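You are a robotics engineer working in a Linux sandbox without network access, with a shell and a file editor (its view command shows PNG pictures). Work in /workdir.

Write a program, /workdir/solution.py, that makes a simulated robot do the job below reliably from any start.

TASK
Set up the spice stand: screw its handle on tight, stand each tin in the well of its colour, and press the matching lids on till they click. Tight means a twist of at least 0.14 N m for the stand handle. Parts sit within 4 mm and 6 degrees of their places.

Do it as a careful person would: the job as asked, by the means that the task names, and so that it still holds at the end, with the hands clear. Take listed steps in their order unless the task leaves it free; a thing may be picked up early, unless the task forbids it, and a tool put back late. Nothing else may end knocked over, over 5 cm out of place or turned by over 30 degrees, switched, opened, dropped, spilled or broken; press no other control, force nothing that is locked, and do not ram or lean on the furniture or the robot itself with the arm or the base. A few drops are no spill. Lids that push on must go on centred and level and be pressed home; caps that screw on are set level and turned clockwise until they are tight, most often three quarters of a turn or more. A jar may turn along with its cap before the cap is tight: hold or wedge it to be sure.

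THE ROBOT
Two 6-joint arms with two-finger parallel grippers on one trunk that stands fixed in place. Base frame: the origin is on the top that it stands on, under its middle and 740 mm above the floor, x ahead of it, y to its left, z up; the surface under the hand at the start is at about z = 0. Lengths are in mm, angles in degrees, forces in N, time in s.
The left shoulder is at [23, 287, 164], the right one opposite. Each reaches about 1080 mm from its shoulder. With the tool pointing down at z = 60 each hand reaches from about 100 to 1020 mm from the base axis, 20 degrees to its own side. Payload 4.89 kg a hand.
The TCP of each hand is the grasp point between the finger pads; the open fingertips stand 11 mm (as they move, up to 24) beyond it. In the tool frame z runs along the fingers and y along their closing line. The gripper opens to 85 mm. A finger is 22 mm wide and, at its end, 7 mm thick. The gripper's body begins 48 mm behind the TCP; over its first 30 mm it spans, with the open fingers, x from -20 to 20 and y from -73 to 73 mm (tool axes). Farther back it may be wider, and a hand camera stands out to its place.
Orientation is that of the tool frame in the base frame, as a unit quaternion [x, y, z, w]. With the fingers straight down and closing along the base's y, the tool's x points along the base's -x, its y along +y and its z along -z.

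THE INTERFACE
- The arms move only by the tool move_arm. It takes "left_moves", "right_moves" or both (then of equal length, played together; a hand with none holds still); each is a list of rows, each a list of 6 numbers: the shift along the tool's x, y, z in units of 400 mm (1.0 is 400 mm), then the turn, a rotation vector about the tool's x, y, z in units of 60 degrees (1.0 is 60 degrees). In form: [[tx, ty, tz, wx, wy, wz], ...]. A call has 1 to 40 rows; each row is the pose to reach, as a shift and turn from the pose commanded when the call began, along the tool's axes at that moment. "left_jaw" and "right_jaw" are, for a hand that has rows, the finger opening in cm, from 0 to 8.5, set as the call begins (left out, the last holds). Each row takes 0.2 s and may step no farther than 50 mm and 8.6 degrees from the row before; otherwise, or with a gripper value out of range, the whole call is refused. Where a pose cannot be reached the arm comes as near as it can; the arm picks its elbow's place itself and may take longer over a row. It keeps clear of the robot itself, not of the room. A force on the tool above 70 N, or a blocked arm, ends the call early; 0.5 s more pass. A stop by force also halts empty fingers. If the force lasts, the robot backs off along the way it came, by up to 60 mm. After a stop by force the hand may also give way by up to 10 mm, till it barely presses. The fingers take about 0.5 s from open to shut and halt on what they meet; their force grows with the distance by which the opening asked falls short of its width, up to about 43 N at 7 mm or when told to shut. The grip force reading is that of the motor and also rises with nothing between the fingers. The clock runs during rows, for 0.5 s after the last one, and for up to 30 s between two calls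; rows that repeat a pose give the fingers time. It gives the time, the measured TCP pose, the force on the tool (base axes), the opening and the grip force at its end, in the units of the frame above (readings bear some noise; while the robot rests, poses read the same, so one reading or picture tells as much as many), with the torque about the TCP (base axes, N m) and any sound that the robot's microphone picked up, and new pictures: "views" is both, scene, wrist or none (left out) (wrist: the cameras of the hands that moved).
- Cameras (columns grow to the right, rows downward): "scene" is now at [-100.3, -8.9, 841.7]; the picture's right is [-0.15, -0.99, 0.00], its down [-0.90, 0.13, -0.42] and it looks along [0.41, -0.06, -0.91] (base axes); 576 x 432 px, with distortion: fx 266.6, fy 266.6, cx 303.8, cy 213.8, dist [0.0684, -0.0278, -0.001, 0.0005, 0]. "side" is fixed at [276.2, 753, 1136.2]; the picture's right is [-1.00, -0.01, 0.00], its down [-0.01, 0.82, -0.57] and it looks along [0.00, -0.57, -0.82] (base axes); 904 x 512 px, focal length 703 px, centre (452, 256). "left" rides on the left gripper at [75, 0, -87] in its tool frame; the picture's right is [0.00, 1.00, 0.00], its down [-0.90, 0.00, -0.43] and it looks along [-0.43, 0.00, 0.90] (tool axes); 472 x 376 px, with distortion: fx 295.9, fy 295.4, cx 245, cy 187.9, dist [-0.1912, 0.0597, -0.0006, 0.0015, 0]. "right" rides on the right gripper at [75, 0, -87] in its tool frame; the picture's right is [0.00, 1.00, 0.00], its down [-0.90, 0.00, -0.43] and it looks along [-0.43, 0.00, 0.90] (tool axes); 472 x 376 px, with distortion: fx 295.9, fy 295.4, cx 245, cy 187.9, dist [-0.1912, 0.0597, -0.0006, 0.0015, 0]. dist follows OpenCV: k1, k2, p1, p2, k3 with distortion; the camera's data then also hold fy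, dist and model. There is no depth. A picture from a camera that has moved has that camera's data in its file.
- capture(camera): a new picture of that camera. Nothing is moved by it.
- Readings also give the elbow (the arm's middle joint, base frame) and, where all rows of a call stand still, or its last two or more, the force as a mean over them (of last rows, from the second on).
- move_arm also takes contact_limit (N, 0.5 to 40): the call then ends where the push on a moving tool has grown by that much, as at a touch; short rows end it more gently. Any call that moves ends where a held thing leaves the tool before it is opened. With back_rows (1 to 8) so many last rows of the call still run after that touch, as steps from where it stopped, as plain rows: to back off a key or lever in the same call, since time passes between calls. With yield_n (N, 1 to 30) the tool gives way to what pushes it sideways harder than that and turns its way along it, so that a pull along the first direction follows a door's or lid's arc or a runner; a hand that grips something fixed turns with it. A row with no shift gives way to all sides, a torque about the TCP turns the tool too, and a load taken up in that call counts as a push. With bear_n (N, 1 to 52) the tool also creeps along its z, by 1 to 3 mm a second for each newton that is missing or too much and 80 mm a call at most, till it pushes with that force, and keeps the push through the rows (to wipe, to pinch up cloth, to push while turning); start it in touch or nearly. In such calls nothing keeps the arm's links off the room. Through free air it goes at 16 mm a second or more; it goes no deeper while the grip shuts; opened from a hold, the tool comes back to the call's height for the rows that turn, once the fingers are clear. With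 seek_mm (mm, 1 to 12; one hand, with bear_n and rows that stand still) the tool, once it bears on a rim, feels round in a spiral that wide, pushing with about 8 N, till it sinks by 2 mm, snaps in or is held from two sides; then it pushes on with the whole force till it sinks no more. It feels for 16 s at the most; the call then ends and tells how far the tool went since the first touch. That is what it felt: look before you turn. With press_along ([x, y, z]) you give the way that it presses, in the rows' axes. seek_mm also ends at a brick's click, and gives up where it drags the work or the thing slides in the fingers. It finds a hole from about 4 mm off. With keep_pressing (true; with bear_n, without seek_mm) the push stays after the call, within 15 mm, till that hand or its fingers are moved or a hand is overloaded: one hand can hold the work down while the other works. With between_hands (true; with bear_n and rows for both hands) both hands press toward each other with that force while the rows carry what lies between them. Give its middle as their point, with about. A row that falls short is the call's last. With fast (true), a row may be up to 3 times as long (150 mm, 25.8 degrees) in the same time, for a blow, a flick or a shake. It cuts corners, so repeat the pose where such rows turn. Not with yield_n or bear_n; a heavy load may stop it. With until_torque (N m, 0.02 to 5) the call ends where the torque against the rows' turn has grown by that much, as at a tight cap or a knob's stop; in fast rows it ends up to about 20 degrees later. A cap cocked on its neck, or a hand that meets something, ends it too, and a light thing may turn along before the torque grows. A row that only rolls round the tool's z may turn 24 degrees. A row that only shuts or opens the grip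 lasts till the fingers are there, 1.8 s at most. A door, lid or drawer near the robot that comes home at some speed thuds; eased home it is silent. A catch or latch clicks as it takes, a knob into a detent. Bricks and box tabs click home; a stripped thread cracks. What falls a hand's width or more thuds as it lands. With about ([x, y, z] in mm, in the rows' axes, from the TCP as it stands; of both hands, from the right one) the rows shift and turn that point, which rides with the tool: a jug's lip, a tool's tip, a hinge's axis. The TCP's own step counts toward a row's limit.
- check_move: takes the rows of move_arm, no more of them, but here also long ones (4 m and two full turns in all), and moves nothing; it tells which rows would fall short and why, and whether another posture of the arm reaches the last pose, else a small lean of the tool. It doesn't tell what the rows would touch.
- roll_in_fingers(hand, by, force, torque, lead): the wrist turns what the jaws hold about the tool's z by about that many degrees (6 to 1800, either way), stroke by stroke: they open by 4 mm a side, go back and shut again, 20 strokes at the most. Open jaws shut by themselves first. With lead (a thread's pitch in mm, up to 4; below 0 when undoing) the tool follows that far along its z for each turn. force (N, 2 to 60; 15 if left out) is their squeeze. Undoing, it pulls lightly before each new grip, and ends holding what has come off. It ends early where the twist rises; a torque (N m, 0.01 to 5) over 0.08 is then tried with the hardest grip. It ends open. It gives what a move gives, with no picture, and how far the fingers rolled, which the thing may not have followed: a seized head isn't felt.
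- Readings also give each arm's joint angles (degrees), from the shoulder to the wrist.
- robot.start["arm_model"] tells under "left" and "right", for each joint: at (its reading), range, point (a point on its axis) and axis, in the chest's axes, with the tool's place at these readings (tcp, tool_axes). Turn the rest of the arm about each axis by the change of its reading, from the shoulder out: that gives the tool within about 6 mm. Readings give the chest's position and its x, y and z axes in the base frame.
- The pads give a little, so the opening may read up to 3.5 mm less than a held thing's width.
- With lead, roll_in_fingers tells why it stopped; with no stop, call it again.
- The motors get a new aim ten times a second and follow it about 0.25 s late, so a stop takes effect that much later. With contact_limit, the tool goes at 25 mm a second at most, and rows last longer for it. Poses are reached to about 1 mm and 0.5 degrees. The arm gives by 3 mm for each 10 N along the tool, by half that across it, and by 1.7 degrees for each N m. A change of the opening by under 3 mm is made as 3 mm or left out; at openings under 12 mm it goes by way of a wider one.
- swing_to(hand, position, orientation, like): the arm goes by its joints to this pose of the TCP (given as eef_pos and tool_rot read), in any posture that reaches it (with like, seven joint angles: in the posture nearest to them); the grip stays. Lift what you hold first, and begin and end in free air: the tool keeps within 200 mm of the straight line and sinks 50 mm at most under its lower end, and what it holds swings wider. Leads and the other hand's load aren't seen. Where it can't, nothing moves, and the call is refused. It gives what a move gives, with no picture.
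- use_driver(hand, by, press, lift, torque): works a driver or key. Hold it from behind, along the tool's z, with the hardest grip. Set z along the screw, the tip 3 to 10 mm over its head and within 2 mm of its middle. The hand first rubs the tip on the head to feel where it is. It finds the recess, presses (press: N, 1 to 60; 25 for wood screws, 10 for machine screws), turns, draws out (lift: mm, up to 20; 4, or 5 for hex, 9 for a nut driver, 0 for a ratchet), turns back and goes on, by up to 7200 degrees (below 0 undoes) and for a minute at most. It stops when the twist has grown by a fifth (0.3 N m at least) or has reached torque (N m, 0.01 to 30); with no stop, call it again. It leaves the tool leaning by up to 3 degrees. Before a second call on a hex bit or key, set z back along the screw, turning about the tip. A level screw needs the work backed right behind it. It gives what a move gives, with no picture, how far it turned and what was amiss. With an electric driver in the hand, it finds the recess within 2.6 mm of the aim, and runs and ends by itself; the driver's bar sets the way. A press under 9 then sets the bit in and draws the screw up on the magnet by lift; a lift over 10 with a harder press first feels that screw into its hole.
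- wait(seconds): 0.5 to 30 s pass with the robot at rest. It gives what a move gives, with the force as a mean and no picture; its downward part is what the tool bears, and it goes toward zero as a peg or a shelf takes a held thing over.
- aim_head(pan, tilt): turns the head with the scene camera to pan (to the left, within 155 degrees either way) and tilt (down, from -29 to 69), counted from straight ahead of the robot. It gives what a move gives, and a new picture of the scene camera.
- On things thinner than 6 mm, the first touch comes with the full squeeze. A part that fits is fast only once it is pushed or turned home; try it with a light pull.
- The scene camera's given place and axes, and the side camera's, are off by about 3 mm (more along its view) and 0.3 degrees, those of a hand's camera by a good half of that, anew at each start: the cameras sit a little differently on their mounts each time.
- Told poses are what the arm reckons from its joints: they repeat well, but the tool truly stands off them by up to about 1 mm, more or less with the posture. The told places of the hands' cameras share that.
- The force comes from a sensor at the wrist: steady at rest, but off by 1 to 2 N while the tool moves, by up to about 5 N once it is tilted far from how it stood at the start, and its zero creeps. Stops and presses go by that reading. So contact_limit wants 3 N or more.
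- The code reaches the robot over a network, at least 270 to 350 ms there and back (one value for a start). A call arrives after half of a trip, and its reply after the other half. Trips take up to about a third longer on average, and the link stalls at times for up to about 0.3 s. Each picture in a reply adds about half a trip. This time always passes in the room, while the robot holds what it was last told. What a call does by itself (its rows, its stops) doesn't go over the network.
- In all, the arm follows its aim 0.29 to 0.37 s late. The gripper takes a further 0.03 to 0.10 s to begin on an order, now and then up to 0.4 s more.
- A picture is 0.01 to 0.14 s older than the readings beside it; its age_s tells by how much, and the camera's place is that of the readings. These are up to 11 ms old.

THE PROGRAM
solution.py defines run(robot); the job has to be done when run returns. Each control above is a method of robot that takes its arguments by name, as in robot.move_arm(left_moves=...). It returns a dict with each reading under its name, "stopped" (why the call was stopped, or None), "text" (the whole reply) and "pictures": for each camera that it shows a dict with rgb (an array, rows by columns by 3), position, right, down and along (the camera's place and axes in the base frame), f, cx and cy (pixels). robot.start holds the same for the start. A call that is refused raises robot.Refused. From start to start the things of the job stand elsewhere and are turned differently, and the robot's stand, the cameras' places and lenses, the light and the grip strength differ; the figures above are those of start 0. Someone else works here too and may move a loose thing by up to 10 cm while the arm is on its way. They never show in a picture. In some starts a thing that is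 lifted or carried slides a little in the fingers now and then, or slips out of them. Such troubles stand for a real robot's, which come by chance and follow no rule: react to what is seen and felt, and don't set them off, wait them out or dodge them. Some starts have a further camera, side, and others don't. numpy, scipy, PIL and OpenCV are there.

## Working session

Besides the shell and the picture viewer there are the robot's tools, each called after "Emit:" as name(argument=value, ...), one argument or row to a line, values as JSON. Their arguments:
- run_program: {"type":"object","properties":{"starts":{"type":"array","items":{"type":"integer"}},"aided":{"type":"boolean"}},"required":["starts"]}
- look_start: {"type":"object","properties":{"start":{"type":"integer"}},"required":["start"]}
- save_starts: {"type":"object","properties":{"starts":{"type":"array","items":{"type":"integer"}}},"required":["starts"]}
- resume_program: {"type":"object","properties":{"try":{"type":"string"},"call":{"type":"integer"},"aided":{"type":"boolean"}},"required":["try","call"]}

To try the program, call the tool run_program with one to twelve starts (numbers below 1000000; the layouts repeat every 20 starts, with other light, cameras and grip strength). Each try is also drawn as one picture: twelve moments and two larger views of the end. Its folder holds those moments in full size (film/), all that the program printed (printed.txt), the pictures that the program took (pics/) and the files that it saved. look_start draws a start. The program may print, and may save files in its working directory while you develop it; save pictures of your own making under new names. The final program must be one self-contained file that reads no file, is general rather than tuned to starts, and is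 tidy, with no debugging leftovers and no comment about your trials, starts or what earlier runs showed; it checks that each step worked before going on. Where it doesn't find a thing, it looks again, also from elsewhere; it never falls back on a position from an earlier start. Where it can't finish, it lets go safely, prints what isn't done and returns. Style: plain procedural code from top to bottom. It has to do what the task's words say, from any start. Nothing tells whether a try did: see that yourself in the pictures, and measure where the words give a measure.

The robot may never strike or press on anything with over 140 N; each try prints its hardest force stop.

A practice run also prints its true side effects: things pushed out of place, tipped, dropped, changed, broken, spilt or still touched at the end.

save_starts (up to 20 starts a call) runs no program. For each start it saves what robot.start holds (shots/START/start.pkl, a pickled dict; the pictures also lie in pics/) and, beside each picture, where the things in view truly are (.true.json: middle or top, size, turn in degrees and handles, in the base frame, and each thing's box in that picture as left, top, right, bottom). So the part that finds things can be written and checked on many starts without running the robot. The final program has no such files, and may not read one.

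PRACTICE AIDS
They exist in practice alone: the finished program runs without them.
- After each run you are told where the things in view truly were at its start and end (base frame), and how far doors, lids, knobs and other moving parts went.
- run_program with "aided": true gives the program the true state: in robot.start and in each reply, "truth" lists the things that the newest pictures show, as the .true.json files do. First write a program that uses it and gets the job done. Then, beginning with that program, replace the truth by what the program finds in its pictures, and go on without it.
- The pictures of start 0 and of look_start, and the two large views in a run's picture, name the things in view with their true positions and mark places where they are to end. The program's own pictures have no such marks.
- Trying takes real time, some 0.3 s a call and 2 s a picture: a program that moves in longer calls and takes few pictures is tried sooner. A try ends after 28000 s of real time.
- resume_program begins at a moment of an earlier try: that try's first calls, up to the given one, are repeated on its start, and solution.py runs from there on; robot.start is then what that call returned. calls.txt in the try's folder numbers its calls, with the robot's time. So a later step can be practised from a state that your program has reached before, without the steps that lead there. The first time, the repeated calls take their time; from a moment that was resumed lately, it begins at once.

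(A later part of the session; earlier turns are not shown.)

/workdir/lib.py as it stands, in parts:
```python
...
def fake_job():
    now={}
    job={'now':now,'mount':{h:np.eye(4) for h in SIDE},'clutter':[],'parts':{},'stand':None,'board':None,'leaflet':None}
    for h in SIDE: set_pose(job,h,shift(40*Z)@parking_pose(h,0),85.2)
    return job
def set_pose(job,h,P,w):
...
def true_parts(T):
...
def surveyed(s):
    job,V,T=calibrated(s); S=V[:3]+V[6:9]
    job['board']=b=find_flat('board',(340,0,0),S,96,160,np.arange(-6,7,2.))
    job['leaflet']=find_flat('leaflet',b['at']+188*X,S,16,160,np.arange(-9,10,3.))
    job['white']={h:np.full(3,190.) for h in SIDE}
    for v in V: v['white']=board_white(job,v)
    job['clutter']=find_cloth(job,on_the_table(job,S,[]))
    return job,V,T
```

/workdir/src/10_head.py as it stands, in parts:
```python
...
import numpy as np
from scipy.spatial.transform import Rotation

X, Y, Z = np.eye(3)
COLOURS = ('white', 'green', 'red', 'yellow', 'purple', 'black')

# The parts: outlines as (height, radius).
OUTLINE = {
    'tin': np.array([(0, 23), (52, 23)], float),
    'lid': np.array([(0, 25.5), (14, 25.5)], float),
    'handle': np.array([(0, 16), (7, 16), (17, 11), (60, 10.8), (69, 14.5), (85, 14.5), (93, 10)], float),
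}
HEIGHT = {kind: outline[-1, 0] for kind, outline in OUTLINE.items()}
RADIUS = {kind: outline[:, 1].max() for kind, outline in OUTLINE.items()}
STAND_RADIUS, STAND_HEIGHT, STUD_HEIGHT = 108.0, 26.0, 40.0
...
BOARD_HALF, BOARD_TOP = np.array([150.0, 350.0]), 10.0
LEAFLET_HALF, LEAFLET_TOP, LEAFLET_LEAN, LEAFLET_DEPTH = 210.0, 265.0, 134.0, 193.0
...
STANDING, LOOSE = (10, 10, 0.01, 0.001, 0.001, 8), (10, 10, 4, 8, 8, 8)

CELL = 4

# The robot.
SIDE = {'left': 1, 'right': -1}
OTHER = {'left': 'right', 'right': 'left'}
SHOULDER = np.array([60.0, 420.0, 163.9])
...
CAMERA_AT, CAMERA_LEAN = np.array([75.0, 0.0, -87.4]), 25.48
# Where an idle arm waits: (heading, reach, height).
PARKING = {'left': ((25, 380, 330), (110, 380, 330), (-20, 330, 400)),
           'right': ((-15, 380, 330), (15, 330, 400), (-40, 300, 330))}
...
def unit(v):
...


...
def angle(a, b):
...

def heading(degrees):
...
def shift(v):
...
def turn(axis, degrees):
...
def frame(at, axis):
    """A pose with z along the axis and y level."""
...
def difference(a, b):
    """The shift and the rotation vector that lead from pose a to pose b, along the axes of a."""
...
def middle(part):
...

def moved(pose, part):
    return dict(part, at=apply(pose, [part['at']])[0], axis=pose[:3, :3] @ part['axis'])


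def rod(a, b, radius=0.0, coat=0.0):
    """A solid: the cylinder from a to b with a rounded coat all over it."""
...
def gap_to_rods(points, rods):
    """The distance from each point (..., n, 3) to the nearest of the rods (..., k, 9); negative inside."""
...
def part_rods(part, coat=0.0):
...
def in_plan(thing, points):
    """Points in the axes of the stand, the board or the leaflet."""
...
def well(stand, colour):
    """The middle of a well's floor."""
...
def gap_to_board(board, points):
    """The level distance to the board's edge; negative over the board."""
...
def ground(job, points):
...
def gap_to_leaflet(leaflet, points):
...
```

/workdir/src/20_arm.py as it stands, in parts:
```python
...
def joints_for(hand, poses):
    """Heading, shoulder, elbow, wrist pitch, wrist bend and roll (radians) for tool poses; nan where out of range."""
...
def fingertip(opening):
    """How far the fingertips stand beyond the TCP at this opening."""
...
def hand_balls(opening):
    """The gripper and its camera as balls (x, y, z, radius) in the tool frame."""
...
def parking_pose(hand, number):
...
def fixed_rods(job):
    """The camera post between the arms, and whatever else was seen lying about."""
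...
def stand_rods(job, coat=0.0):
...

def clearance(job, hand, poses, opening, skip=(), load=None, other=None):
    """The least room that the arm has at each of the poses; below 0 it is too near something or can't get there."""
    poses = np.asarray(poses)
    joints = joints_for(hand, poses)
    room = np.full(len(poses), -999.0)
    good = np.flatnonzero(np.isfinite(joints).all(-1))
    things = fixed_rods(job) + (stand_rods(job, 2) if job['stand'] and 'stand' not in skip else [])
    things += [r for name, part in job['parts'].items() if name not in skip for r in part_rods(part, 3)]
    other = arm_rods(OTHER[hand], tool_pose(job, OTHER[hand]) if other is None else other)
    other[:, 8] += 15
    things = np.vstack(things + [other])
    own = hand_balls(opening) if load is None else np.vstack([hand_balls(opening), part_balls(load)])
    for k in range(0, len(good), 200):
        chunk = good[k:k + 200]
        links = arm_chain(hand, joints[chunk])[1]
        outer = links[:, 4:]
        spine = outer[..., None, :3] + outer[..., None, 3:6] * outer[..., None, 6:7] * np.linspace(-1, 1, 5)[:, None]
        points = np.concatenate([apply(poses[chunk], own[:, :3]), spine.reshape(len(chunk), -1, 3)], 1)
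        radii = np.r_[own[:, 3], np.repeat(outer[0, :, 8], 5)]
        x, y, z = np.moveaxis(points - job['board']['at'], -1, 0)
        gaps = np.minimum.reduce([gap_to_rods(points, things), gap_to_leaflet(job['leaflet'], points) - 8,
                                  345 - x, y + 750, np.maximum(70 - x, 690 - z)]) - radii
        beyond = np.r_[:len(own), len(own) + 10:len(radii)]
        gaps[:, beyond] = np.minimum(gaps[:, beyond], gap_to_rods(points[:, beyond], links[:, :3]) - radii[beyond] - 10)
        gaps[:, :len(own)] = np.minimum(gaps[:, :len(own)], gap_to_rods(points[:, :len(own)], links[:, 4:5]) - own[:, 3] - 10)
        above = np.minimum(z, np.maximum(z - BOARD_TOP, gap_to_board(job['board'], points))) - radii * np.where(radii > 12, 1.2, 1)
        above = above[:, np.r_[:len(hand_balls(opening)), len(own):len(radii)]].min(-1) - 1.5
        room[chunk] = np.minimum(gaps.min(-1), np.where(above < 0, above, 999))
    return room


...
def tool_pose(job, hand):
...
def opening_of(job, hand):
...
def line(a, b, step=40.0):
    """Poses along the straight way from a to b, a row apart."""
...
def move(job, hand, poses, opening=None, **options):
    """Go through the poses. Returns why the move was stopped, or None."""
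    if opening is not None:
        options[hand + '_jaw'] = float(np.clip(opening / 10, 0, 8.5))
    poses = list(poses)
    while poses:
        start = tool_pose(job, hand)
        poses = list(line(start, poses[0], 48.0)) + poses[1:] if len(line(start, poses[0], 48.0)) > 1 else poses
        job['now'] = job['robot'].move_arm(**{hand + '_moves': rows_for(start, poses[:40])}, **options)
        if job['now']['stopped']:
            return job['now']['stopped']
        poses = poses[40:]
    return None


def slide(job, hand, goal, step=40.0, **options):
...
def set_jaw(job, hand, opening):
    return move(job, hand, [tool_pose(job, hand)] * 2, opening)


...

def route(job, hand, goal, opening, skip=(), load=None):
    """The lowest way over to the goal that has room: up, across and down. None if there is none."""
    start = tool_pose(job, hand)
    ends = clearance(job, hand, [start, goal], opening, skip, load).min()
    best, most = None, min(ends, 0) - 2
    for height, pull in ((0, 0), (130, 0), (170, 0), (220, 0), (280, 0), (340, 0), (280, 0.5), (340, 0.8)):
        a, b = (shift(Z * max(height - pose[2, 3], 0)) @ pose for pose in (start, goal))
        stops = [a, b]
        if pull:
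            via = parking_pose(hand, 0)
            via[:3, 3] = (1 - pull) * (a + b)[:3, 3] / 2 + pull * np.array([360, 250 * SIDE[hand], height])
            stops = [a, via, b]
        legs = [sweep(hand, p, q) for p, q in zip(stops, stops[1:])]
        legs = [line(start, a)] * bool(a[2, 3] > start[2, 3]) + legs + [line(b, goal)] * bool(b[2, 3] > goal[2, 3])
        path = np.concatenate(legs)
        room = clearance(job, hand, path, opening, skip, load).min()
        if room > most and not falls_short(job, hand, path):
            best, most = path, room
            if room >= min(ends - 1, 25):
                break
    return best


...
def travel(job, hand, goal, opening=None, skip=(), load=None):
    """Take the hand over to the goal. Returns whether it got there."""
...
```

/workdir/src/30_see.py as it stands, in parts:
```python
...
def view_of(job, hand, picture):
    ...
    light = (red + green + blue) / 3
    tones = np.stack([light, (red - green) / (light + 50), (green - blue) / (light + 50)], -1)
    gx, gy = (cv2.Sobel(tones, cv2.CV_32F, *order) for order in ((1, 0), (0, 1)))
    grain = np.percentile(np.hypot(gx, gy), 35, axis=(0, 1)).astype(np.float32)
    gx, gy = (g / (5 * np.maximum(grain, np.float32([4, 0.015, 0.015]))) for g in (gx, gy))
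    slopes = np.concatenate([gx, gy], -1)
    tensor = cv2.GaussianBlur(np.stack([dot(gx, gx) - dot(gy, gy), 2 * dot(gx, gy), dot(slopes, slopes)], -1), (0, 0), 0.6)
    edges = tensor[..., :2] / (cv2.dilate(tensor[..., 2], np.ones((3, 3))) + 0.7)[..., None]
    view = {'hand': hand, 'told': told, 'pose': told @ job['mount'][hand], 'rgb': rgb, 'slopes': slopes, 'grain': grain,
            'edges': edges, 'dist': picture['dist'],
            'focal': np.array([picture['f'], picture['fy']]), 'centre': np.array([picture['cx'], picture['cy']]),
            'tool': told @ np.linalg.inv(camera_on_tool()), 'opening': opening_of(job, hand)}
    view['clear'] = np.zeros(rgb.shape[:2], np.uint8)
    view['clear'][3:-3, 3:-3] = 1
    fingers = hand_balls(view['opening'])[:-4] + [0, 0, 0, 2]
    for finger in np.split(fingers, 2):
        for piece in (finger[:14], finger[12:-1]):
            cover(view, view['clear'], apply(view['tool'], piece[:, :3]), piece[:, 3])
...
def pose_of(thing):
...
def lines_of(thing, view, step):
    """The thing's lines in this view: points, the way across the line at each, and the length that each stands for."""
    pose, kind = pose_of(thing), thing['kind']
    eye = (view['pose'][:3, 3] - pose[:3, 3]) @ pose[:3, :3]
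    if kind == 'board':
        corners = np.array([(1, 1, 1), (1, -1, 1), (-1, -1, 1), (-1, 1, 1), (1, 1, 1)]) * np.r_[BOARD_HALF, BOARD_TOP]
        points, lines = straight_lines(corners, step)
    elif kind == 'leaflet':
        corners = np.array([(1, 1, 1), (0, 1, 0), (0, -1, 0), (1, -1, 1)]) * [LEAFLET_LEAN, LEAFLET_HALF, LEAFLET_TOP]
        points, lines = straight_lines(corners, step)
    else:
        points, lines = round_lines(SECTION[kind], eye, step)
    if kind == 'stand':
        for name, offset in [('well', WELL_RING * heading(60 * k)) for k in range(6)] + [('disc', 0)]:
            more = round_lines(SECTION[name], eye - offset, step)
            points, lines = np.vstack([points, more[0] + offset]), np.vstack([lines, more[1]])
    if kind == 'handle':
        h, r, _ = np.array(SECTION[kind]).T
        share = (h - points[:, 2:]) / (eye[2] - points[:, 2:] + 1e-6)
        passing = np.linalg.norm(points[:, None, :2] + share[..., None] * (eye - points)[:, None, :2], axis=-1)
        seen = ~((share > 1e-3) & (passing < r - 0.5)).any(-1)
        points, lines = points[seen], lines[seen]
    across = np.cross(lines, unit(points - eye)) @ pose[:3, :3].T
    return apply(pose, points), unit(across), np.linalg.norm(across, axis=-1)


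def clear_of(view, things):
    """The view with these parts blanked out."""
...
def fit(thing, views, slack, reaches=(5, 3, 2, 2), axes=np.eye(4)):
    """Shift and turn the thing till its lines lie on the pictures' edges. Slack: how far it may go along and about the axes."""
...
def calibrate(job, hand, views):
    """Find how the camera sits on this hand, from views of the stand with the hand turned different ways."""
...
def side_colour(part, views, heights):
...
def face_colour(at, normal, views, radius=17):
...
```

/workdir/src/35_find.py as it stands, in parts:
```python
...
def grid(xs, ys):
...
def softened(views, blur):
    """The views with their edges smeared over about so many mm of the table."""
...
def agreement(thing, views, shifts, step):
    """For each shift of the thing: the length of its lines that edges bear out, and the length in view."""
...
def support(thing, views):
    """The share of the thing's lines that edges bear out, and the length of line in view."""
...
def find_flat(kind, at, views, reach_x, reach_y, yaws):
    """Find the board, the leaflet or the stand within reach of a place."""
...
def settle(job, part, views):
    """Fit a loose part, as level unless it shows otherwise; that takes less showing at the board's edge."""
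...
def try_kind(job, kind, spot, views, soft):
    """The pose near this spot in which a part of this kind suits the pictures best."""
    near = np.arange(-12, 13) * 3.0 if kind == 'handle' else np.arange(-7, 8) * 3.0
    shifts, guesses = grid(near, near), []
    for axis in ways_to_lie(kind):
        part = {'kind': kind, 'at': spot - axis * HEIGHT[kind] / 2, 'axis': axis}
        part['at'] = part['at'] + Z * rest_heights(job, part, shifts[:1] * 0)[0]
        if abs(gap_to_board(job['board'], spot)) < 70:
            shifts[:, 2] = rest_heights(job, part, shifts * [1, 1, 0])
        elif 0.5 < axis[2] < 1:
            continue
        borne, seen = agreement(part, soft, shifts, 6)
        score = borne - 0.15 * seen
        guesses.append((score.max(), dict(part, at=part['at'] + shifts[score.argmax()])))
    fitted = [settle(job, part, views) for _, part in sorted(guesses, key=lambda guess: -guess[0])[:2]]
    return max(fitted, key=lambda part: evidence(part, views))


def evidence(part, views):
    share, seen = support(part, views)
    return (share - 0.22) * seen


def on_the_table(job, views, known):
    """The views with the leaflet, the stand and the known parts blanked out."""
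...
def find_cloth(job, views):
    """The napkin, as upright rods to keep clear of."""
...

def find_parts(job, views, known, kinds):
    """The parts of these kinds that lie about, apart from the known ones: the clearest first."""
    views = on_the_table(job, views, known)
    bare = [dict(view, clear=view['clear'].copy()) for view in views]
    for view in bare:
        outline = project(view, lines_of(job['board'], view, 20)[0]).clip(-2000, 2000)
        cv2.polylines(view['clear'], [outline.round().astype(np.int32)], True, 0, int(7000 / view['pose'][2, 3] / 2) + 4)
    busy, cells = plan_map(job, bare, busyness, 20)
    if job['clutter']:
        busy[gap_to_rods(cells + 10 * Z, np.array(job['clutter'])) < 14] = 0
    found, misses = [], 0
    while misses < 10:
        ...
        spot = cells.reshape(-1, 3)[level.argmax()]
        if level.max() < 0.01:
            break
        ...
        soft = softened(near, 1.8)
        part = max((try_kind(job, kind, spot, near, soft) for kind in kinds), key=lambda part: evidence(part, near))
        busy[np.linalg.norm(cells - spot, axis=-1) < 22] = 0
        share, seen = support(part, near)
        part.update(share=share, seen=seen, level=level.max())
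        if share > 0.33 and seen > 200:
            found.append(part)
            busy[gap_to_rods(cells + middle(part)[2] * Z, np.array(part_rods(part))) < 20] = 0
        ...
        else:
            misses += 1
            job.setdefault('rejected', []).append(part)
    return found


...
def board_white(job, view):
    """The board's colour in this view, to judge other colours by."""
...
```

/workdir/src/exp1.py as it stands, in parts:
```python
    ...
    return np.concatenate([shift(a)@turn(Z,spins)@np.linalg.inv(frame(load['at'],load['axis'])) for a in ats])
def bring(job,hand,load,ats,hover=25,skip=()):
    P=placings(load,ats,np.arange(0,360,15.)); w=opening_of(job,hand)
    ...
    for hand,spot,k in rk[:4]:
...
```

View /workdir/v/a.png

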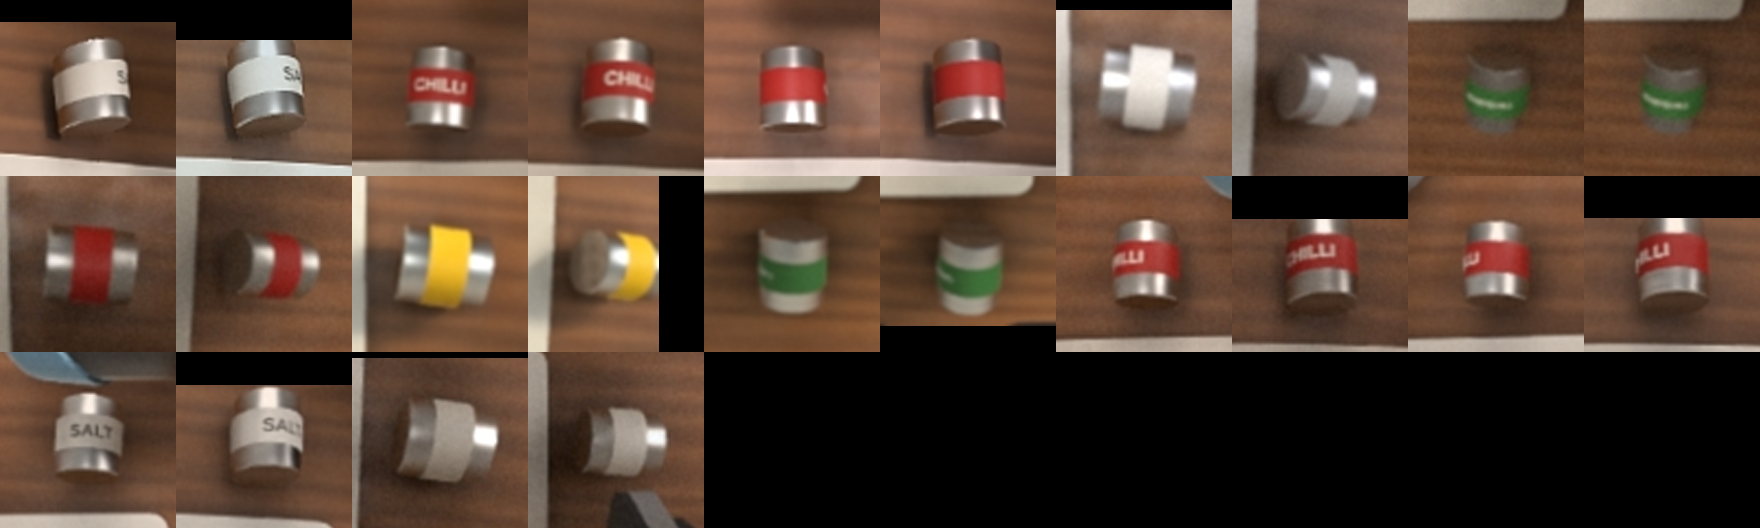

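```bash
cd /workdir && python3 - <<'E'
import re
s=open('src/10_head.py').read()
s=s.replace("from scipy.spatial","from scipy.optimize import linear_sum_assignment\nfrom scipy.spatial")
s=s.replace("'purple', 'black')\n","""'purple', 'black')  # The wells, clockwise.
NAMES = ('handle',) + tuple(colour + ' ' + kind for kind in ('tin', 'lid') for colour in COLOURS)
""")
s=s.replace("CELL = 4\n","""CELL = 4  # The side of a cell in maps of the table.
# Tints as (log of brightness against the board, redness, yellowness), and how much they vary with the light.
PAINT = {'white': (-0.15, 0.01, 0.01), 'green': (-0.95, -0.37, 0.38), 'red': (-1.0, 0.8, 0.04),
         'yellow': (-0.6, 0.23, 0.64), 'purple': (-0.85, 0.26, -0.43), 'black': (-1.22, 0.01, -0.01)}
SPICE = {'white': (0.0, 0.0, -0.01), 'green': (-0.75, -0.09, 0.36), 'red': (-0.85, 0.75, 0.08),
         'yellow': (-0.55, 0.34, 0.62), 'purple': (-1.05, 0.38, -0.07), 'black': (-1.25, 0.05, 0.02)}
STEEL = ((-1.05, 0.19, 0.13), (-0.7, 0.03, 0.02))  # A tin's bottom mirrors the table or the board.
BRASS, TINT_SPREAD = (-0.8, 0.25, 0.5), np.array([0.4, 0.13, 0.13])

# Grips as (height on the part, how far the fingertips reach past it): along the part's axis, and slanted to it.
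GRIP_ON_TOP = {'tin': (38, 11), 'lid': (8, 5.5), 'handle': (78, 13)}
GRIP_ASKEW = {'tin': (28, 12), 'lid': (13.5, 1), 'handle': (44, 6)}
# How far a part goes in after passing the rim of its well, its tin or the stud.
ENTRY = {'tin': 14.0, 'lid': 11.0, 'handle': 10.0}
PITCH, THREAD, TIGHT = 1.25, 3.5, 0.3  # mm a turn, mm of thread, N m.
""")
s=re.sub(r"PARKING = .*\n.*\n","""PARKING = {'left': ((25, 360, 290), (110, 380, 290), (-20, 300, 330)),
           'right': ((-20, 360, 290), (15, 300, 330), (-45, 300, 290))}
""",s)
s=s.replace("""def moved(pose""","""def top_of(part):
    return part['at'] + part['axis'] * HEIGHT[part['kind']]


def reversed_part(part):
    return dict(part, at=top_of(part), axis=-part['axis'])


def kind_of(name):
    return name.split()[-1]


def moved(pose""")
open('src/10_head.py','w').write(s)

s=open('src/20_arm.py').read()
s=s.replace("def clearance(job, hand, poses, opening, skip=(), load=None, other=None):","def clearance(job, hand, poses, opening, skip=(), other=None):")
s=s.replace("    own = hand_balls(opening) if load is None","    load = job['load'][hand]\n    own = hand_balls(opening) if load is None")
s=s.replace("np.maximum(70 - x, 690 - z)","np.maximum(70 - x, 648 - z)")
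s=s.replace("""        above = above[:, np.r_[:len(hand_balls(opening)), len(own):len(radii)]].min(-1) - 1.5
""","""        above[:, len(hand_balls(opening)):len(own)] += 4
        above = above.min(-1) - 1.5
""")
s=s.replace("""        gaps = np.minimum.reduce([gap_to_rods(points, things),""","""        low, high = points.min((0, 1)), points.max((0, 1))
        near = np.linalg.norm(things[:, :3] - things[:, :3].clip(low, high), axis=1) < things[:, 6:].sum(1) + 80
        near[0] = True
        gaps = np.minimum.reduce([gap_to_rods(points, things[near]),""")
s=s.replace("skip=(), load=None):","skip=()):").replace("skip, load)","skip)")
s=s.replace("""    poses = list(poses)
    while poses:""","""    poses = list(poses) + [poses[-1]]
    while poses:""")
s=s.replace("""        if job['now']['stopped']:
            return""","""        job['heard'] += ' ' + str(job['now'].get('heard', ''))
        if job['now']['stopped']:
            return""")
s=s.replace("[tool_pose(job, hand)] * 2, opening","[tool_pose(job, hand)], opening")
open('src/20_arm.py','w').write(s)

s=open('src/30_see.py').read()
s=s.replace("""    if kind == 'handle':
        h, r, _""","""    if 'sunk' in thing:
        points, lines = points[points[:, 2] > thing['sunk']], lines[points[:, 2] > thing['sunk']]
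    if kind == 'handle':
        h, r, _""")
s=s.replace("'grain': grain,\n            ","\n            ").replace("'slopes': slopes, \n","'slopes': slopes,\n")
open('src/30_see.py','w').write(s)

s=open('src/35_find.py').read()
s=s.replace("""    fitted = [settle(job, part, views) for _, part in sorted(guesses, key=lambda guess: -guess[0])[:2]]
    return max(fitted, key=lambda part: evidence(part, views))
""","""    best = [part for _, part in sorted(guesses, key=lambda guess: -guess[0])[:2]]
    if kind == 'handle':
        best += [reversed_part(part) for part in best if part['axis'][2] < 0.5]
    return max((settle(job, part, views) for part in best), key=lambda part: evidence(part, views))
""")
s=s.replace("""def evidence(part, views):
    share, seen = support(part, views)
    return (share - 0.22) * seen
""","""def unlike(rgb, tint):
    \"\"\"How far a colour lies from a tint, in units of the usual spread; nothing if it wasn't seen.\"\"\"
    if rgb is None:
        return 0.0
    light = rgb.mean()
    own = np.log(light + 1e-3), (rgb[0] - rgb[1]) / (light + 0.15), (rgb[1] - rgb[2]) / (light + 0.15)
    return np.linalg.norm((np.array(own) - tint) / TINT_SPREAD)


def likeness(part, views):
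    \"\"\"How well the pictures bear out the part, and the length of its lines in view. The handle's brass foot counts too.\"\"\"
    share, seen = support(part, views)
    foot = side_colour(part, views, (2, 3.5, 5)) if part['kind'] == 'handle' else None
    return share if foot is None else share + 0.1 * np.clip(2.6 - unlike(foot, BRASS), -1.2, 1), seen


def evidence(part, views):
    share, seen = likeness(part, views)
    return (share - 0.22) * seen
""")
a=s.index("        share, seen = support(part, near)"); b=s.index("            found.append(part)")
s=s[:a]+"""        share, seen = likeness(part, near)
        if share > 0.35 and seen > 110 * min(len(views), 2):
"""+s[b:]
s=s.replace("            job.setdefault('rejected', []).append(part)\n","").replace("level.max() < 0.01","level.max() < 0.025")
s=s.replace("""def find_parts(job, views, known, kinds):
    \"\"\"The parts of these kinds that lie about, apart from the known ones: the clearest first.\"\"\"
    views = on_the_table(job, views, known)
""","""def find_parts(job, views):
    \"\"\"The parts that lie about, apart from the known ones.\"\"\"
    views = on_the_table(job, views, job['parts'].values())
""").replace("for kind in kinds)","for kind in HEIGHT)")
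s+='''

def unhidden(job, views, part):
    """The views with the known parts blanked out that are nearer to the camera than this one."""
    others = [other for other in job['parts'].values() if np.linalg.norm(middle(other) - middle(part)) > 12]
    return [clear_of(view, [other for other in others if np.linalg.norm(middle(other) - view['pose'][:3, 3])
                            < np.linalg.norm(middle(part) - view['pose'][:3, 3])]) for view in views]


def colour_costs(part, views):
    """For each colour, how unlike it a tin or a lid looks."""
    face = face_colour(top_of(part), part['axis'], views)
    if part['kind'] == 'lid':
        face = face_colour(part['at'], -part['axis'], views) if face is None else face
        return np.array([unlike(face, PAINT[colour]) for colour in COLOURS])
    band = side_colour(part, views, (19, 23, 27, 31, 35))
    weight = 1.0 if band is None else 0.4 * (part['axis'][2] > 0.7)
    return np.array([unlike(band, PAINT[colour]) + weight * unlike(face, SPICE[colour]) for colour in COLOURS]) / (weight + (band is not None))


def right_way_round(part, name, views):
    """The tin with its top at the end that shows spice rather than steel."""
    if part['kind'] != 'tin':
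        return part
    spicy = []
    for at, normal in ((top_of(part), part['axis']), (part['at'], -part['axis'])):
        face = face_colour(at, normal, views)
        spicy.append(min(unlike(face, tint) for tint in STEEL) - unlike(face, SPICE[name.split()[0]]))
    return reversed_part(part) if spicy[1] - spicy[0] > (1.2 if part['axis'][2] > 0.7 else 0.3) else part


def name_parts(job, views, found, names):
    """Enter the found parts under those of the names that suit them best."""
    costs = np.full((len(found), len(names)), 99.0)
    for k, part in enumerate(found):
        mine = unhidden(job, views, part)
        colours = colour_costs(part, mine) if part['kind'] != 'handle' else None
        for j, name in enumerate(names):
            if kind_of(name) == part['kind']:
                costs[k, j] = 0 if colours is None else colours[COLOURS.index(name.split()[0])]
                costs[k, j] += 8 * max(0.5 - likeness(part, mine)[0], 0) + (name in job['parts'])
    for k, j in zip(*linear_sum_assignment(np.minimum(costs, 4.5))):
        if costs[k, j] < 4.5:
            job['parts'][names[j]] = right_way_round(found[k], names[j], views)


def take_stock(job, views):
    """Forget the loose parts that are no longer where they were, and look for those that are missing."""
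    unsure = []
    for name in NAMES:
        part = job['parts'].get(name)
        if name in job['placed'] or name == job['held']:
            continue
        if part is not None:
            mine = unhidden(job, views, part)
            share, seen = likeness(part, mine)
            if seen > 120 and share < 0.33:
                job['parts'][name] = settle(job, part, mine)
                if likeness(job['parts'][name], mine)[0] < 0.3:
                    del job['parts'][name]
        if name not in job['parts'] or seen < 120:
            unsure.append(name)
    if any(name not in job['parts'] for name in unsure):
        name_parts(job, views, find_parts(job, views), unsure)


def find_stand(job, views, near, reach):
    """The stand, turned so that its wells have the colours that are seen."""
    stand = find_flat('stand', near, views, reach, reach, np.arange(0, 60, 12.0))
    floors = [face_colour(well(stand, colour), Z, views) for colour in COLOURS]
    costs = [sum(unlike(floors[(k + turns) % 6], PAINT[colour]) for k, colour in enumerate(COLOURS)) for turns in range(6)]
    return dict(stand, yaw=stand['yaw'] - 60 * int(np.argmin(costs)))


def follow_stand(job, stand):
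    """Note the stand's new place; what is on it has gone with it."""
    motion = pose_of(stand) @ np.linalg.inv(pose_of(job['stand']))
    job['stand'] = stand
    for name in job['placed']:
        job['parts'][name] = moved(motion, job['parts'][name])


def in_hand(view, part):
    """The pose of a held part, which may have slid or swivelled between the pads."""
    tool, near = view['tool'], np.arange(-12, 12.1, 1.5)
    shifts = grid(near, near)[:, [0, 2, 1]] @ tool[:3, :3].T
    soft = [dict(view, edges=cv2.GaussianBlur(view['edges'], (0, 0), 2))]
    guesses = []
    for swivel in range(-20, 21, 5):
        guess = moved(tool @ turn(Y, swivel) @ np.linalg.inv(tool), part)
        score = agreement(guess, soft, shifts, 4)[0]
        guesses.append((score.max(), dict(guess, at=guess['at'] + shifts[score.argmax()])))
    slid = fit(max(guesses, key=lambda guess: guess[0])[1], [view], (4, 1, 4, 0.3, 6, 0.3), axes=tool)
    steady = fit(part, [view], (2, 1, 0.4, 0.2, 0.5, 0.2), axes=tool)
    return slid if support(slid, [view])[0] > support(steady, [view])[0] + 0.03 else steady
'''
open('src/35_find.py','w').write(s)
E
cat > src/40_plan.py <<'E'
# ---------------------------------------------------------------- choosing poses

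def ranked(job, hands, stages, cost, skip=()):
    """Candidates, best first, as (hand, where the other arm waits, number). Each stage is (poses, opening)."""
    found = []
    for rank, hand in enumerate(hands):
        roll = np.abs(joints_for(hand, stages[0][0]) - joints_for(hand, tool_pose(job, hand)))[:, 5]
        for spot in range(len(PARKING[hand])):
            room = np.full(len(cost), 15.0)
            for poses, opening in stages:
                alive = np.flatnonzero(room > 0)
                room[alive] = np.minimum(room[alive], clearance(job, hand, poses[alive], opening, skip, parking_pose(OTHER[hand], spot)))
            score = room - cost - np.nan_to_num(roll) - 5 * rank - 2 * (spot > 0)
            found += [(score[k], hand, spot, k) for k in np.flatnonzero(room > 0)]
            if room.max() >= 15:
                break
        if found and max(found)[0] > 10:
            break
    return [entry[1:] for entry in sorted(found, reverse=True)]


def hands_for(at):
    return ('left', 'right') if at[1] > 0 else ('right', 'left')


def park(job, hand, spot=0):
    return travel(job, hand, parking_pose(hand, spot))


def make_way(job, hand, spot):
    """Send the other arm to its waiting place; this hand steps back first if it is in the way."""
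    return park(job, OTHER[hand], spot) or (park(job, hand) and park(job, OTHER[hand], spot))


def go_to_best(job, choices, poses, opening=None):
    """Go to the pose of the best choice that can be got to. Returns its hand and number, or None."""
    for hand, spot, k in choices[:6]:
        if make_way(job, hand, spot) and travel(job, hand, poses[k], opening):
            return hand, k
        if job['held'] and not holds(job, hand):
            break
    return None


def grip_width(kind, slant):
    height = (GRIP_ON_TOP[kind] if slant == 0 else GRIP_ASKEW[kind])[0]
    return 2 * np.interp(height, *OUTLINE[kind].T)


def grasps(part, slant):
    """Tool poses that hold the part, the tool slanted from the part's axis with the camera toward its top."""
    kind = part['kind']
    height, beyond = GRIP_ON_TOP[kind] if slant == 0 else GRIP_ASKEW[kind]
    grip = shift(Z * height) @ turn(Y, 180 + slant) @ shift(Z * (beyond - fingertip(grip_width(kind, slant))))
    return frame(part['at'], part['axis']) @ turn(Z, np.arange(0, 360, 10.0)) @ grip


def plan_grasp(job, name, part, slant, hands, near=None):
    """The grasps of a part, the jaws' opening for them, and the choices among them; near is a pose to keep to."""
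    poses = grasps(part if part['axis'][2] > -0.7 else reversed_part(part), slant)
    cost = 25 * np.abs(poses[:, 2, 1]) + 99 * (poses[:, 2, 2] > -0.4)
    if near is not None:
        cost += np.linalg.norm(difference(near, poses)[1], axis=1) / 5
    width = grip_width(part['kind'], slant)
    for opening in (width + 18, width + 10):
        stages = [(poses, opening), (poses, width), (poses @ shift(-25 * Z), opening), (poses @ shift(-75 * Z), opening)]
        choices = [choice for choice in ranked(job, hands, stages, cost, [name]) if cost[choice[2]] < 99]
        if choices:
            break
    return poses, opening, choices


def slants_for(part):
    """The slants at which to take a part that can't be taken from its top, the handiest first."""
    return (60, 67, 75, 90, 105) if abs(part['axis'][2]) < 0.7 else (60, 45, 30)


def free_spots(job, size, near):
    """Level places with room for something of this radius, the handiest first."""
    spots = grid(np.arange(150, 600, 25), np.arange(-575, 576, 25))
    spots[:, 2] = ground(job, spots)
    things = fixed_rods(job) + stand_rods(job) + [r for part in job['parts'].values() for r in part_rods(part)]
    things += [rod(SHOULDER * [1, side, 0], SHOULDER * [1, side, 1], 170) for side in SIDE.values()]
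    room = np.minimum(gap_to_rods(spots + 15 * Z, np.array(things)), gap_to_leaflet(job['leaflet'], spots)) - size
    edge = gap_to_board(job['board'], spots)
    cost = np.linalg.norm(spots - near, axis=1) / 12 - np.minimum(room, 80) / 2.5 + 12 * (edge > 0)
    good = np.flatnonzero((room > 22) & (np.abs(edge) > size + 6) & (in_plan(job['board'], spots)[:, 0] < 250))
    return spots[good[np.argsort(cost[good])]]


def placings(load, at, lying=False):
    """Tool poses that put the held part at this place, upright or lying, turned every way."""
    tool = np.linalg.inv(frame(load['at'], load['axis']))
    if lying:
        tools = shift([-HEIGHT[load['kind']] / 2, 0, RADIUS[load['kind']]]) @ turn(Y, 90) @ turn(Z, [0, 180]) @ tool
        tool = tools[np.argmin(tools[:, 2, 2])]
    return shift(at) @ turn(Z, np.arange(0, 360, 10.0)) @ tool


def plan_set_down(job, hand, lying):
    """Poses and choices for setting the held part down where it can then be taken from its top, or toward it."""
    load, opening = job['load'][hand], opening_of(job, hand)
    size = np.hypot(RADIUS[load['kind']], HEIGHT[load['kind']] / 2 * lying)
    for spot in free_spots(job, size, tool_pose(job, hand)[:3, 3])[:40]:
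        poses = placings(load, spot, lying)
        stages = [(poses, opening + 16), (shift(25 * Z) @ poses, opening), (poses @ shift(-60 * Z), opening + 16)]
        choices = ranked(job, [hand], stages, np.zeros(len(poses)))
        later = dict(job, load=dict.fromkeys(SIDE))
        for rank, choice in enumerate(choices[:6 if lying else 1]):
            if plan_grasp(later, job['held'], moved(poses[choice[2]], load), 60 * lying, hands_for(spot))[2]:
                return poses, [choice] if lying else choices
    return None, []


def camera_pose(at, yaw, pitch):
    """The tool pose that has the camera at this place, leaning from straight down by the pitch."""
    return shift(at) @ turn(Z, yaw) @ turn(Y, 180 + CAMERA_LEAN - pitch) @ shift(-CAMERA_AT)
E
cat > src/50_work.py <<'E'
# ---------------------------------------------------------------- looking about

def look(job, hand):
    view = view_of(job, hand, job['robot'].capture(camera=hand)['pictures'][hand])
    view['white'] = job['white'][hand] = board_white(job, view)
    return view


def look_past_load(job, hand):
    """A view with whatever the hand holds measured afresh and blanked out."""
    view = look(job, hand)
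    if job['load'][hand] is None:
        return view
    tool = tool_pose(job, hand)
    part = in_hand(view, moved(tool, job['load'][hand]))
    job['load'][hand] = moved(np.linalg.inv(tool), part)
    return clear_of(view, [part])


def look_down_on(job, hands, spot, height):
    """A view of a spot from above, or None if no hand can get there."""
    poses = []
    for pitch in (0, 20, 35):
        for yaw in range(-180, 180, 30):
            poses.append(camera_pose(spot + height * Z - height * np.tan(np.radians(pitch)) * heading(yaw) * 0.6, yaw, pitch))
    poses = np.array(poses)
    arrived = go_to_best(job, ranked(job, hands, [(poses, 85)], np.repeat([0.0, 1, 3], 12)), poses)
    return arrived and look_past_load(job, arrived[0])


def survey(job):
    """Find the board, the leaflet and the stand, calibrate both cameras, and find the parts. Returns whether that worked."""
    for hand in SIDE:
        start = tool_pose(job, hand)
        slide(job, hand, shift([min(410 - start[0, 3], 0), 0, 300 - start[2, 3]]) @ start)
    views = []
    for offset in ((0, 0, 0), (-50, 60, -30)):
        for hand, side in SIDE.items():
            make_way(job, hand, 0)
            for x, y, z, pitch in OVERVIEWS:
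                if travel(job, hand, camera_pose(np.add((x, y, z), offset) * (1, side, 1), 0, pitch)):
                    views.append(look(job, hand))
        board = find_flat('board', (340, 0, 0), views, 96, 160, np.arange(-8, 9, 2.0))
        for view in views:
            view['white'] = board_white(dict(job, board=board), view)
        stand = find_stand(job, views, board['at'] + BOARD_TOP * Z, 136)
        if min(support(board, views)[0], support(stand, views)[0]) > 0.4:
            break
    else:
        return False
    job.update(board=board, stand=stand)
    job['leaflet'] = dict(find_flat('leaflet', board['at'] + 188 * X, views, 16, 160, np.arange(-9, 10, 3.0)), half=LEAFLET_HALF)
    for hand in ('right', 'left'):
        close = [view for view in views if view['hand'] == hand][-1:]
        make_way(job, hand, 0)
        for yaw in (-90, 0, 90):
            if travel(job, hand, shift(stand['at'] + 155 * Z) @ turn(Z, yaw) @ turn(Y, 180) @ shift(10 * X)):
                close.append(look(job, hand))
        job['stand'] = calibrate(job, hand, close)
    for view in views:
        view['pose'] = view['told'] @ job['mount'][view['hand']]
    job['board'] = fit(board, views, STANDING)
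    job['clutter'] = find_cloth(job, on_the_table(job, views, []))
    take_stock(job, views)
    return True


def search(job, name, near):
    """Look for a part: round about a place first, then all over the table. Returns whether it was found."""
    spots = grid((180, 400, 560), np.arange(-560, 561, 225)) + job['board']['at'] * Y
    spots = [near * [1, 1, 0]] + sorted(spots, key=lambda spot: np.linalg.norm(spot - near))
    views = []
    for k, spot in enumerate(spots):
        for height, aside in ((330, 0), (300, 70))[:1 + (k == 0)]:
            view = look_down_on(job, hands_for(spot), spot - aside * np.sign(spot[1]) * Y, height)
            views += [view] if view else []
        if views:
            check_stand(job, views[-2:])
            take_stock(job, views[-3:])
        if name in job['parts']:
            return True
    return False


def check_stand(job, views):
    """Measure the stand again if it is in view; find it anew if it has moved. Returns whether it was seen."""
    bare = [clear_of(view, job['parts'].values()) for view in views]
    stand = fit(job['stand'], bare, (3, 3, 0.01, 0.001, 0.001, 3))
    share, seen = support(stand, bare)
    if seen < 300:
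        return False
    if share < 0.3:
        stand = find_stand(job, views, job['stand']['at'], 120)
        if support(stand, views)[0] < 0.3:
            return False
    follow_stand(job, stand)
    return True


def examine(job, name, views):
    """Measure a loose part from close by. If it isn't there, it is forgotten. Returns whether it was there."""
    known = job['parts'].pop(name)
    mine = unhidden(job, views, known)
    afresh = try_kind(job, known['kind'], middle(known) * [1, 1, 0], mine, softened(mine, 1.8))
    if known['kind'] != 'handle' and afresh['axis'] @ known['axis'] < 0:
        afresh = reversed_part(afresh)
    part = max((settle(job, known, mine), settle(job, afresh, mine)), key=lambda part: evidence(part, mine))
    share, seen = likeness(part, mine)
    if share < 0.3 or seen < 60:
        return False
    if part['kind'] != 'handle':
        costs = colour_costs(part, mine)
        if costs[COLOURS.index(name.split()[0])] > costs.min() + 2:
            return False
    job['parts'][name] = right_way_round(part, name, mine)
    return True


# ---------------------------------------------------------------- taking and setting down

def holds(job, hand):
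    return job['load'][hand] is not None and opening_of(job, hand) > job['width'] - 4


def let_go(job, hand, spare=14):
    """Open the jaws on the held part and note where it stands."""
    if holds(job, hand):
        job['parts'][job['held']] = moved(tool_pose(job, hand), job['load'][hand])
    job['load'][hand], job['held'] = None, None
    set_jaw(job, hand, job['width'] + spare)


def back_off(job, hand, distance):
    slide(job, hand, tool_pose(job, hand) @ shift(-distance * Z))


def pick(job, name, slant):
    """Take a part at this slant and lift it. Returns the hand that holds it, or None."""
    hands, near = hands_for(job['parts'][name]['at']), None
    for _ in range(4):
        before = job['parts'][name]
        poses, opening, choices = plan_grasp(job, name, before, slant, hands, near)
        arrived = go_to_best(job, choices, poses @ shift(-75 * Z), opening)
        if not arrived:
            return None
        hand, near = arrived[0], poses[arrived[1]]
        views = [look(job, hand)]
        there = examine(job, name, views)
        take_stock(job, views)
        if name not in job['parts'] or angle(job['parts'][name]['axis'], Z) - angle(before['axis'], Z) > 45:
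            return None
        poses, opening, choices = plan_grasp(job, name, job['parts'][name], slant, [hand], near)
        way, spin = difference(near, poses[choices[0][2]]) if choices else (99 * X, X)
        if there and np.linalg.norm(way) < 12 and np.linalg.norm(spin) < 25:
            break
    else:
        return None
    grasp = poses[choices[0][2]]
    if move(job, hand, [*line(tool_pose(job, hand), grasp @ shift(-65 * Z)), *line(grasp @ shift(-65 * Z), grasp @ shift(-38 * Z))], opening):
        return None
    if not examine(job, name, views + [look(job, hand)]):
        back_off(job, hand, 40)
        return None
    poses, opening, choices = plan_grasp(job, name, job['parts'][name], slant, [hand], grasp)
    if not choices or np.linalg.norm(difference(grasp, poses[choices[0][2]])[1]) > 25:
        back_off(job, hand, 40)
        return None
    return grip(job, hand, name, poses[choices[0][2]], grip_width(kind_of(name), slant))


def grip(job, hand, name, grasp, width):
    """Go down round the part, shut the jaws and lift it. Returns the hand if it holds the part."""
    opening = opening_of(job, hand)
    slide(job, hand, grasp @ shift(-34 * Z))
    slide(job, hand, grasp, 5, contact_limit=5)
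    if np.linalg.norm(difference(tool_pose(job, hand), grasp)[0]) < 3.5:
        set_jaw(job, hand, 0)
        if abs(opening_of(job, hand) - width) < 3.5:
            load = moved(np.linalg.inv(tool_pose(job, hand)), job['parts'].pop(name))
            axis = unit(load['axis'] * [1, 0, 1])
            load.update(at=middle(load) * [1, 0, 1] - axis * HEIGHT[load['kind']] / 2, axis=axis)
            job['load'][hand], job['held'], job['width'] = load, name, opening_of(job, hand)
            slide(job, hand, shift(30 * Z) @ tool_pose(job, hand))
            if holds(job, hand):
                look_past_load(job, hand)
            return hand
        set_jaw(job, hand, opening)
    back_off(job, hand, 60)
    return None


def carried_to(job, hand, at):
    """The pose, nearest to the present one, in which the held part stands upright at this place."""
    tool = tool_pose(job, hand)
    part = moved(tool, job['load'][hand])
    return shift(at) @ turn(unit(np.cross(part['axis'], Z)), angle(part['axis'], Z)) @ shift(-part['at']) @ tool


def set_down(job, hand):
    """Set the held part down on a free spot: upright if the hand can do that, else lying."""
    for lying in (False, True, False):
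        poses, choices = plan_set_down(job, hand, lying) if holds(job, hand) else (None, [])
        arrived = choices and go_to_best(job, choices, shift(25 * Z) @ poses)
        if arrived and holds(job, hand):
            goal = poses[arrived[1]]
            spot = moved(goal, job['load'][hand])['at']
            look_past_load(job, hand)
            if not lying:
                goal = carried_to(job, hand, spot)
                slide(job, hand, shift(20 * Z) @ goal)
            slide(job, hand, shift(6 * Z) @ goal, 5, contact_limit=4) or slide(job, hand, shift(-4 * Z) @ goal, 1, contact_limit=3)
            break
    else:
        if holds(job, hand):
            slide(job, hand, tool_pose(job, hand) - shift(Z * tool_pose(job, hand)[2, 3]) + np.eye(4), 5, contact_limit=4)
    let_go(job, hand)
    back_off(job, hand, 60)


def fetch(job, name):
    """Get the part into a hand, held from its top; find it and stand it up first if need be. Returns the hand, or None."""
    for _ in range(8):
        if name not in job['parts'] and not search(job, name, job['last'].get(name, job['stand']['at'])):
            return None
        part = job['parts'][name]
        job['last'][name] = middle(part)
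        slants = (0,) * bool(part['axis'][2] > 0.7) + slants_for(part)
        slant = next((s for s in slants if plan_grasp(job, name, part, s, hands_for(part['at']))[2]), None)
        if slant is None:
            del job['parts'][name]
            continue
        hand = pick(job, name, slant)
        if hand and slant == 0 and part['axis'][2] > 0 and holds(job, hand):
            return hand
        if hand:
            set_down(job, hand)
            job['last'][name] = tool_pose(job, hand)[:3, 3]
    return None


# ---------------------------------------------------------------- putting together

def seat_of(job, name):
    """Where the part's foot comes to rest: on the well's floor, round its tin, or on the start of the stud's thread."""
    if name == 'handle':
        return job['stand']['at'] + (STUD_HEIGHT - ENTRY['handle']) * Z
    colour, kind = name.split()
    return well(job['stand'], colour) if kind == 'tin' else top_of(job['parts'][colour + ' tin']) - ENTRY['lid'] * Z


def measure_seat(job, name, views):
    """Measure the stand, and for a lid its tin too. Returns whether they were seen."""
    if not check_stand(job, views):
        return False
    if kind_of(name) != 'lid':
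        return True
    tin = name.replace('lid', 'tin')
    mine = unhidden(job, views, job['parts'][tin])
    job['parts'][tin] = fit(job['parts'][tin], mine, (3, 3, 0.1, 0.001, 0.001, 0.001))
    return support(job['parts'][tin], mine)[0] > 0.2


def bring_over(job, hand, name):
    """Carry the part to above its seat and look at both. Returns that view, or None."""
    entry = ENTRY[kind_of(name)]
    skip = ['stand', name.replace('lid', 'tin')]
    for _ in range(4):
        seat, load = seat_of(job, name), job['load'][hand]
        poses = placings(load, seat)
        stages = [(shift(rise * Z) @ poses, job['width'] + 12) for rise in (0, 25, entry + 55)]
        if not go_to_best(job, ranked(job, [hand], stages, np.zeros(len(poses)), skip), stages[-1][0]) or not holds(job, hand):
            return None
        view = look_past_load(job, hand)
        if not measure_seat(job, name, [view]):
            wide = look_down_on(job, [hand], job['stand']['at'], 330)
            if not wide or not check_stand(job, [wide]):
                return None
        elif np.linalg.norm(seat_of(job, name) - seat) < 5 and angle(load['axis'], job['load'][hand]['axis']) < 5:
            return view
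    return None


def short_of_seat(job, hand, name):
    return (moved(tool_pose(job, hand), job['load'][hand])['at'] - seat_of(job, name))[2]


def insert(job, hand, name):
    """Line the part up and lower it gently onto its seat. Returns whether it got there."""
    entry = ENTRY[kind_of(name)]
    for miss in ((0, 0), (0, 0), (0.9, 0), (-0.9, 0), (0, 0.9), (0, -0.9)):
        if miss == (0, 0):
            above = bring_over(job, hand, name)
        if not above:
            return False
        slide(job, hand, carried_to(job, hand, seat_of(job, name) + (entry + 10) * Z))
        if not holds(job, hand) or not measure_seat(job, name, [above, look_past_load(job, hand)]):
            return False
        aim = seat_of(job, name) + tool_pose(job, hand)[:3, :2] @ miss * [1, 1, 0]
        for _ in range(3):
            goal = carried_to(job, hand, aim + (entry + 2.5) * Z)
            if np.linalg.norm(difference(tool_pose(job, hand), goal)[0]) < 0.35 or slide(job, hand, goal):
                break
        goal = carried_to(job, hand, aim)
        if not slide(job, hand, shift((entry - 4) * Z) @ goal, 0.7, contact_limit=3):
            slide(job, hand, shift(-1.5 * Z) @ goal, 1.5, contact_limit=4)
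        if not holds(job, hand):
            return False
        if short_of_seat(job, hand, name) < 4:
            return True
        slide(job, hand, shift(12 * Z) @ tool_pose(job, hand))
    return False


def twist_on(job, hand):
    """The torque, in N m, with which the hand turns its load clockwise."""
    return job['now'][hand + '_moment'][2]


def screw_tight(job, hand):
    """Turn the handle home and then tighten it with the hardest grip. Returns whether the twist got high enough."""
    for _ in range(8):
        job['now'] = job['robot'].roll_in_fingers(hand=hand, by=240, force=20, torque=0.2, lead=PITCH)
        if job['now']['stopped']:
            break
    set_jaw(job, hand, 0)
    twists = []
    for _ in range(20):
        move(job, hand, [tool_pose(job, hand) @ turn(Z, 3)] * 3)
        twists.append(twist_on(job, hand))
        if len(twists) > 1 and np.mean(twists[-2:]) > TIGHT:
            return True
    return False


def press_home(job, hand):
    """Press the lid down in the jaws. Returns whether it clicked."""
    start = tool_pose(job, hand)
    slide(job, hand, shift(-11 * Z) @ start, 1, contact_limit=24)
    slide(job, hand, shift(Z * (start - tool_pose(job, hand))[2, 3] * 0.5) @ tool_pose(job, hand))
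    return 'snap' in job['heard'] or 'click' in job['heard']


def in_place(job, name, views):
    """Measure a part that was put on the stand. Returns whether it is seen to sit where it belongs."""
    part = job['parts'][name]
    mine = unhidden(job, views, part)
    loose = fit(part, mine, LOOSE)
    level = fit(part, mine, (3, 3, 0.1, 0.001, 0.001, 0.001))
    job['parts'][name] = level
    share = support(level, mine)[0]
    return share > max(0.25, support(loose, mine)[0] - 0.1) and np.linalg.norm(level['at'] - part['at']) < 4


def put_on(job, hand, name):
    """Fit the held part to the stand. Returns whether it is seen to be in place, and tight or clicked home."""
    job['heard'] = ''
    if not insert(job, hand, name):
        set_down(job, hand)
        job['last'][name] = tool_pose(job, hand)[:3, 3]
        return False
    seat, kind = seat_of(job, name), kind_of(name)
    fast = kind == 'tin' or (press_home(job, hand) if kind == 'lid' else screw_tight(job, hand))
    let_go(job, hand, 11)
    job['parts'][name] = {'kind': kind, 'at': seat - THREAD * Z * (kind == 'handle'), 'axis': Z}
    if kind == 'tin':
        job['parts'][name]['sunk'] = ENTRY['tin']
    job['placed'].add(name)
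    slide(job, hand, shift(70 * Z) @ tool_pose(job, hand))
    views = [look(job, hand)]
    check_stand(job, views)
    return in_place(job, name, views) and fast


def run(robot):
    job = {'robot': robot, 'now': robot.start, 'heard': '', 'parts': {}, 'last': {}, 'placed': set(), 'clutter': [],
           'held': None, 'width': 0.0, 'load': dict.fromkeys(SIDE), 'stand': None,
           'board': {'kind': 'board', 'at': np.array([310.0, 0, 0]), 'axis': Z, 'yaw': 0.0},
           'leaflet': {'at': np.array([470.0, 0, 0]), 'yaw': 0.0, 'half': 400},
           'mount': {hand: np.eye(4) for hand in SIDE}, 'white': {hand: np.full(3, 190.0) for hand in SIDE}}
    done = []
    if survey(job):
        for name in NAMES:
            for _ in range(4):
                hand = fetch(job, name)
                if hand and put_on(job, hand, name):
                    done.append(name)
                if not hand or name in job['placed']:
                    break
    for hand in SIDE:
        park(job, hand)
    print('Not done: ' + ', '.join(name for name in NAMES if name not in done) if len(done) < len(NAMES) else 'All done.')
E
python3 - <<'E'
s=open('/workdir/src/10_head.py').read()
s=s.replace("# Where an idle","# Places (x, y to the hand's side, z) and pitches of a hand's camera for the first look at the table.\nOVERVIEWS = ((330, 330, 415, 24), (240, 290, 460, 0), (280, 70, 440, 8))\n# Where an idle")
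open('/workdir/src/10_head.py','w').write(s)
E
cat > src/90_debug.py <<'E'


# ======== development only
import pickle, time, functools
_run = run
_log = []
_depth = [0]
def _short(n): return n.replace(' spice tin',' tin').replace(' tin lid',' lid').replace('stand handle','handle').replace('spice stand','stand')
class _Spy:
    def __init__(s, r): s.r = r; s.n = 0; s.t = 0; s.truth = {}; s.Refused = r.Refused; s.start = r.start; s.last = r.start
    def __getattr__(s, k):
        f = getattr(s.r, k)
        def g(**kw):
            s.n += 1
            try: out = f(**kw)
            except s.Refused as e: _say('REFUSED', k, e); raise
            s.t = out.get('t', s.t)
            if 't' in out: s.last = out
            for t in out.get('truth', []): s.truth[_short(t['name'])] = t
            if k != 'check_move':
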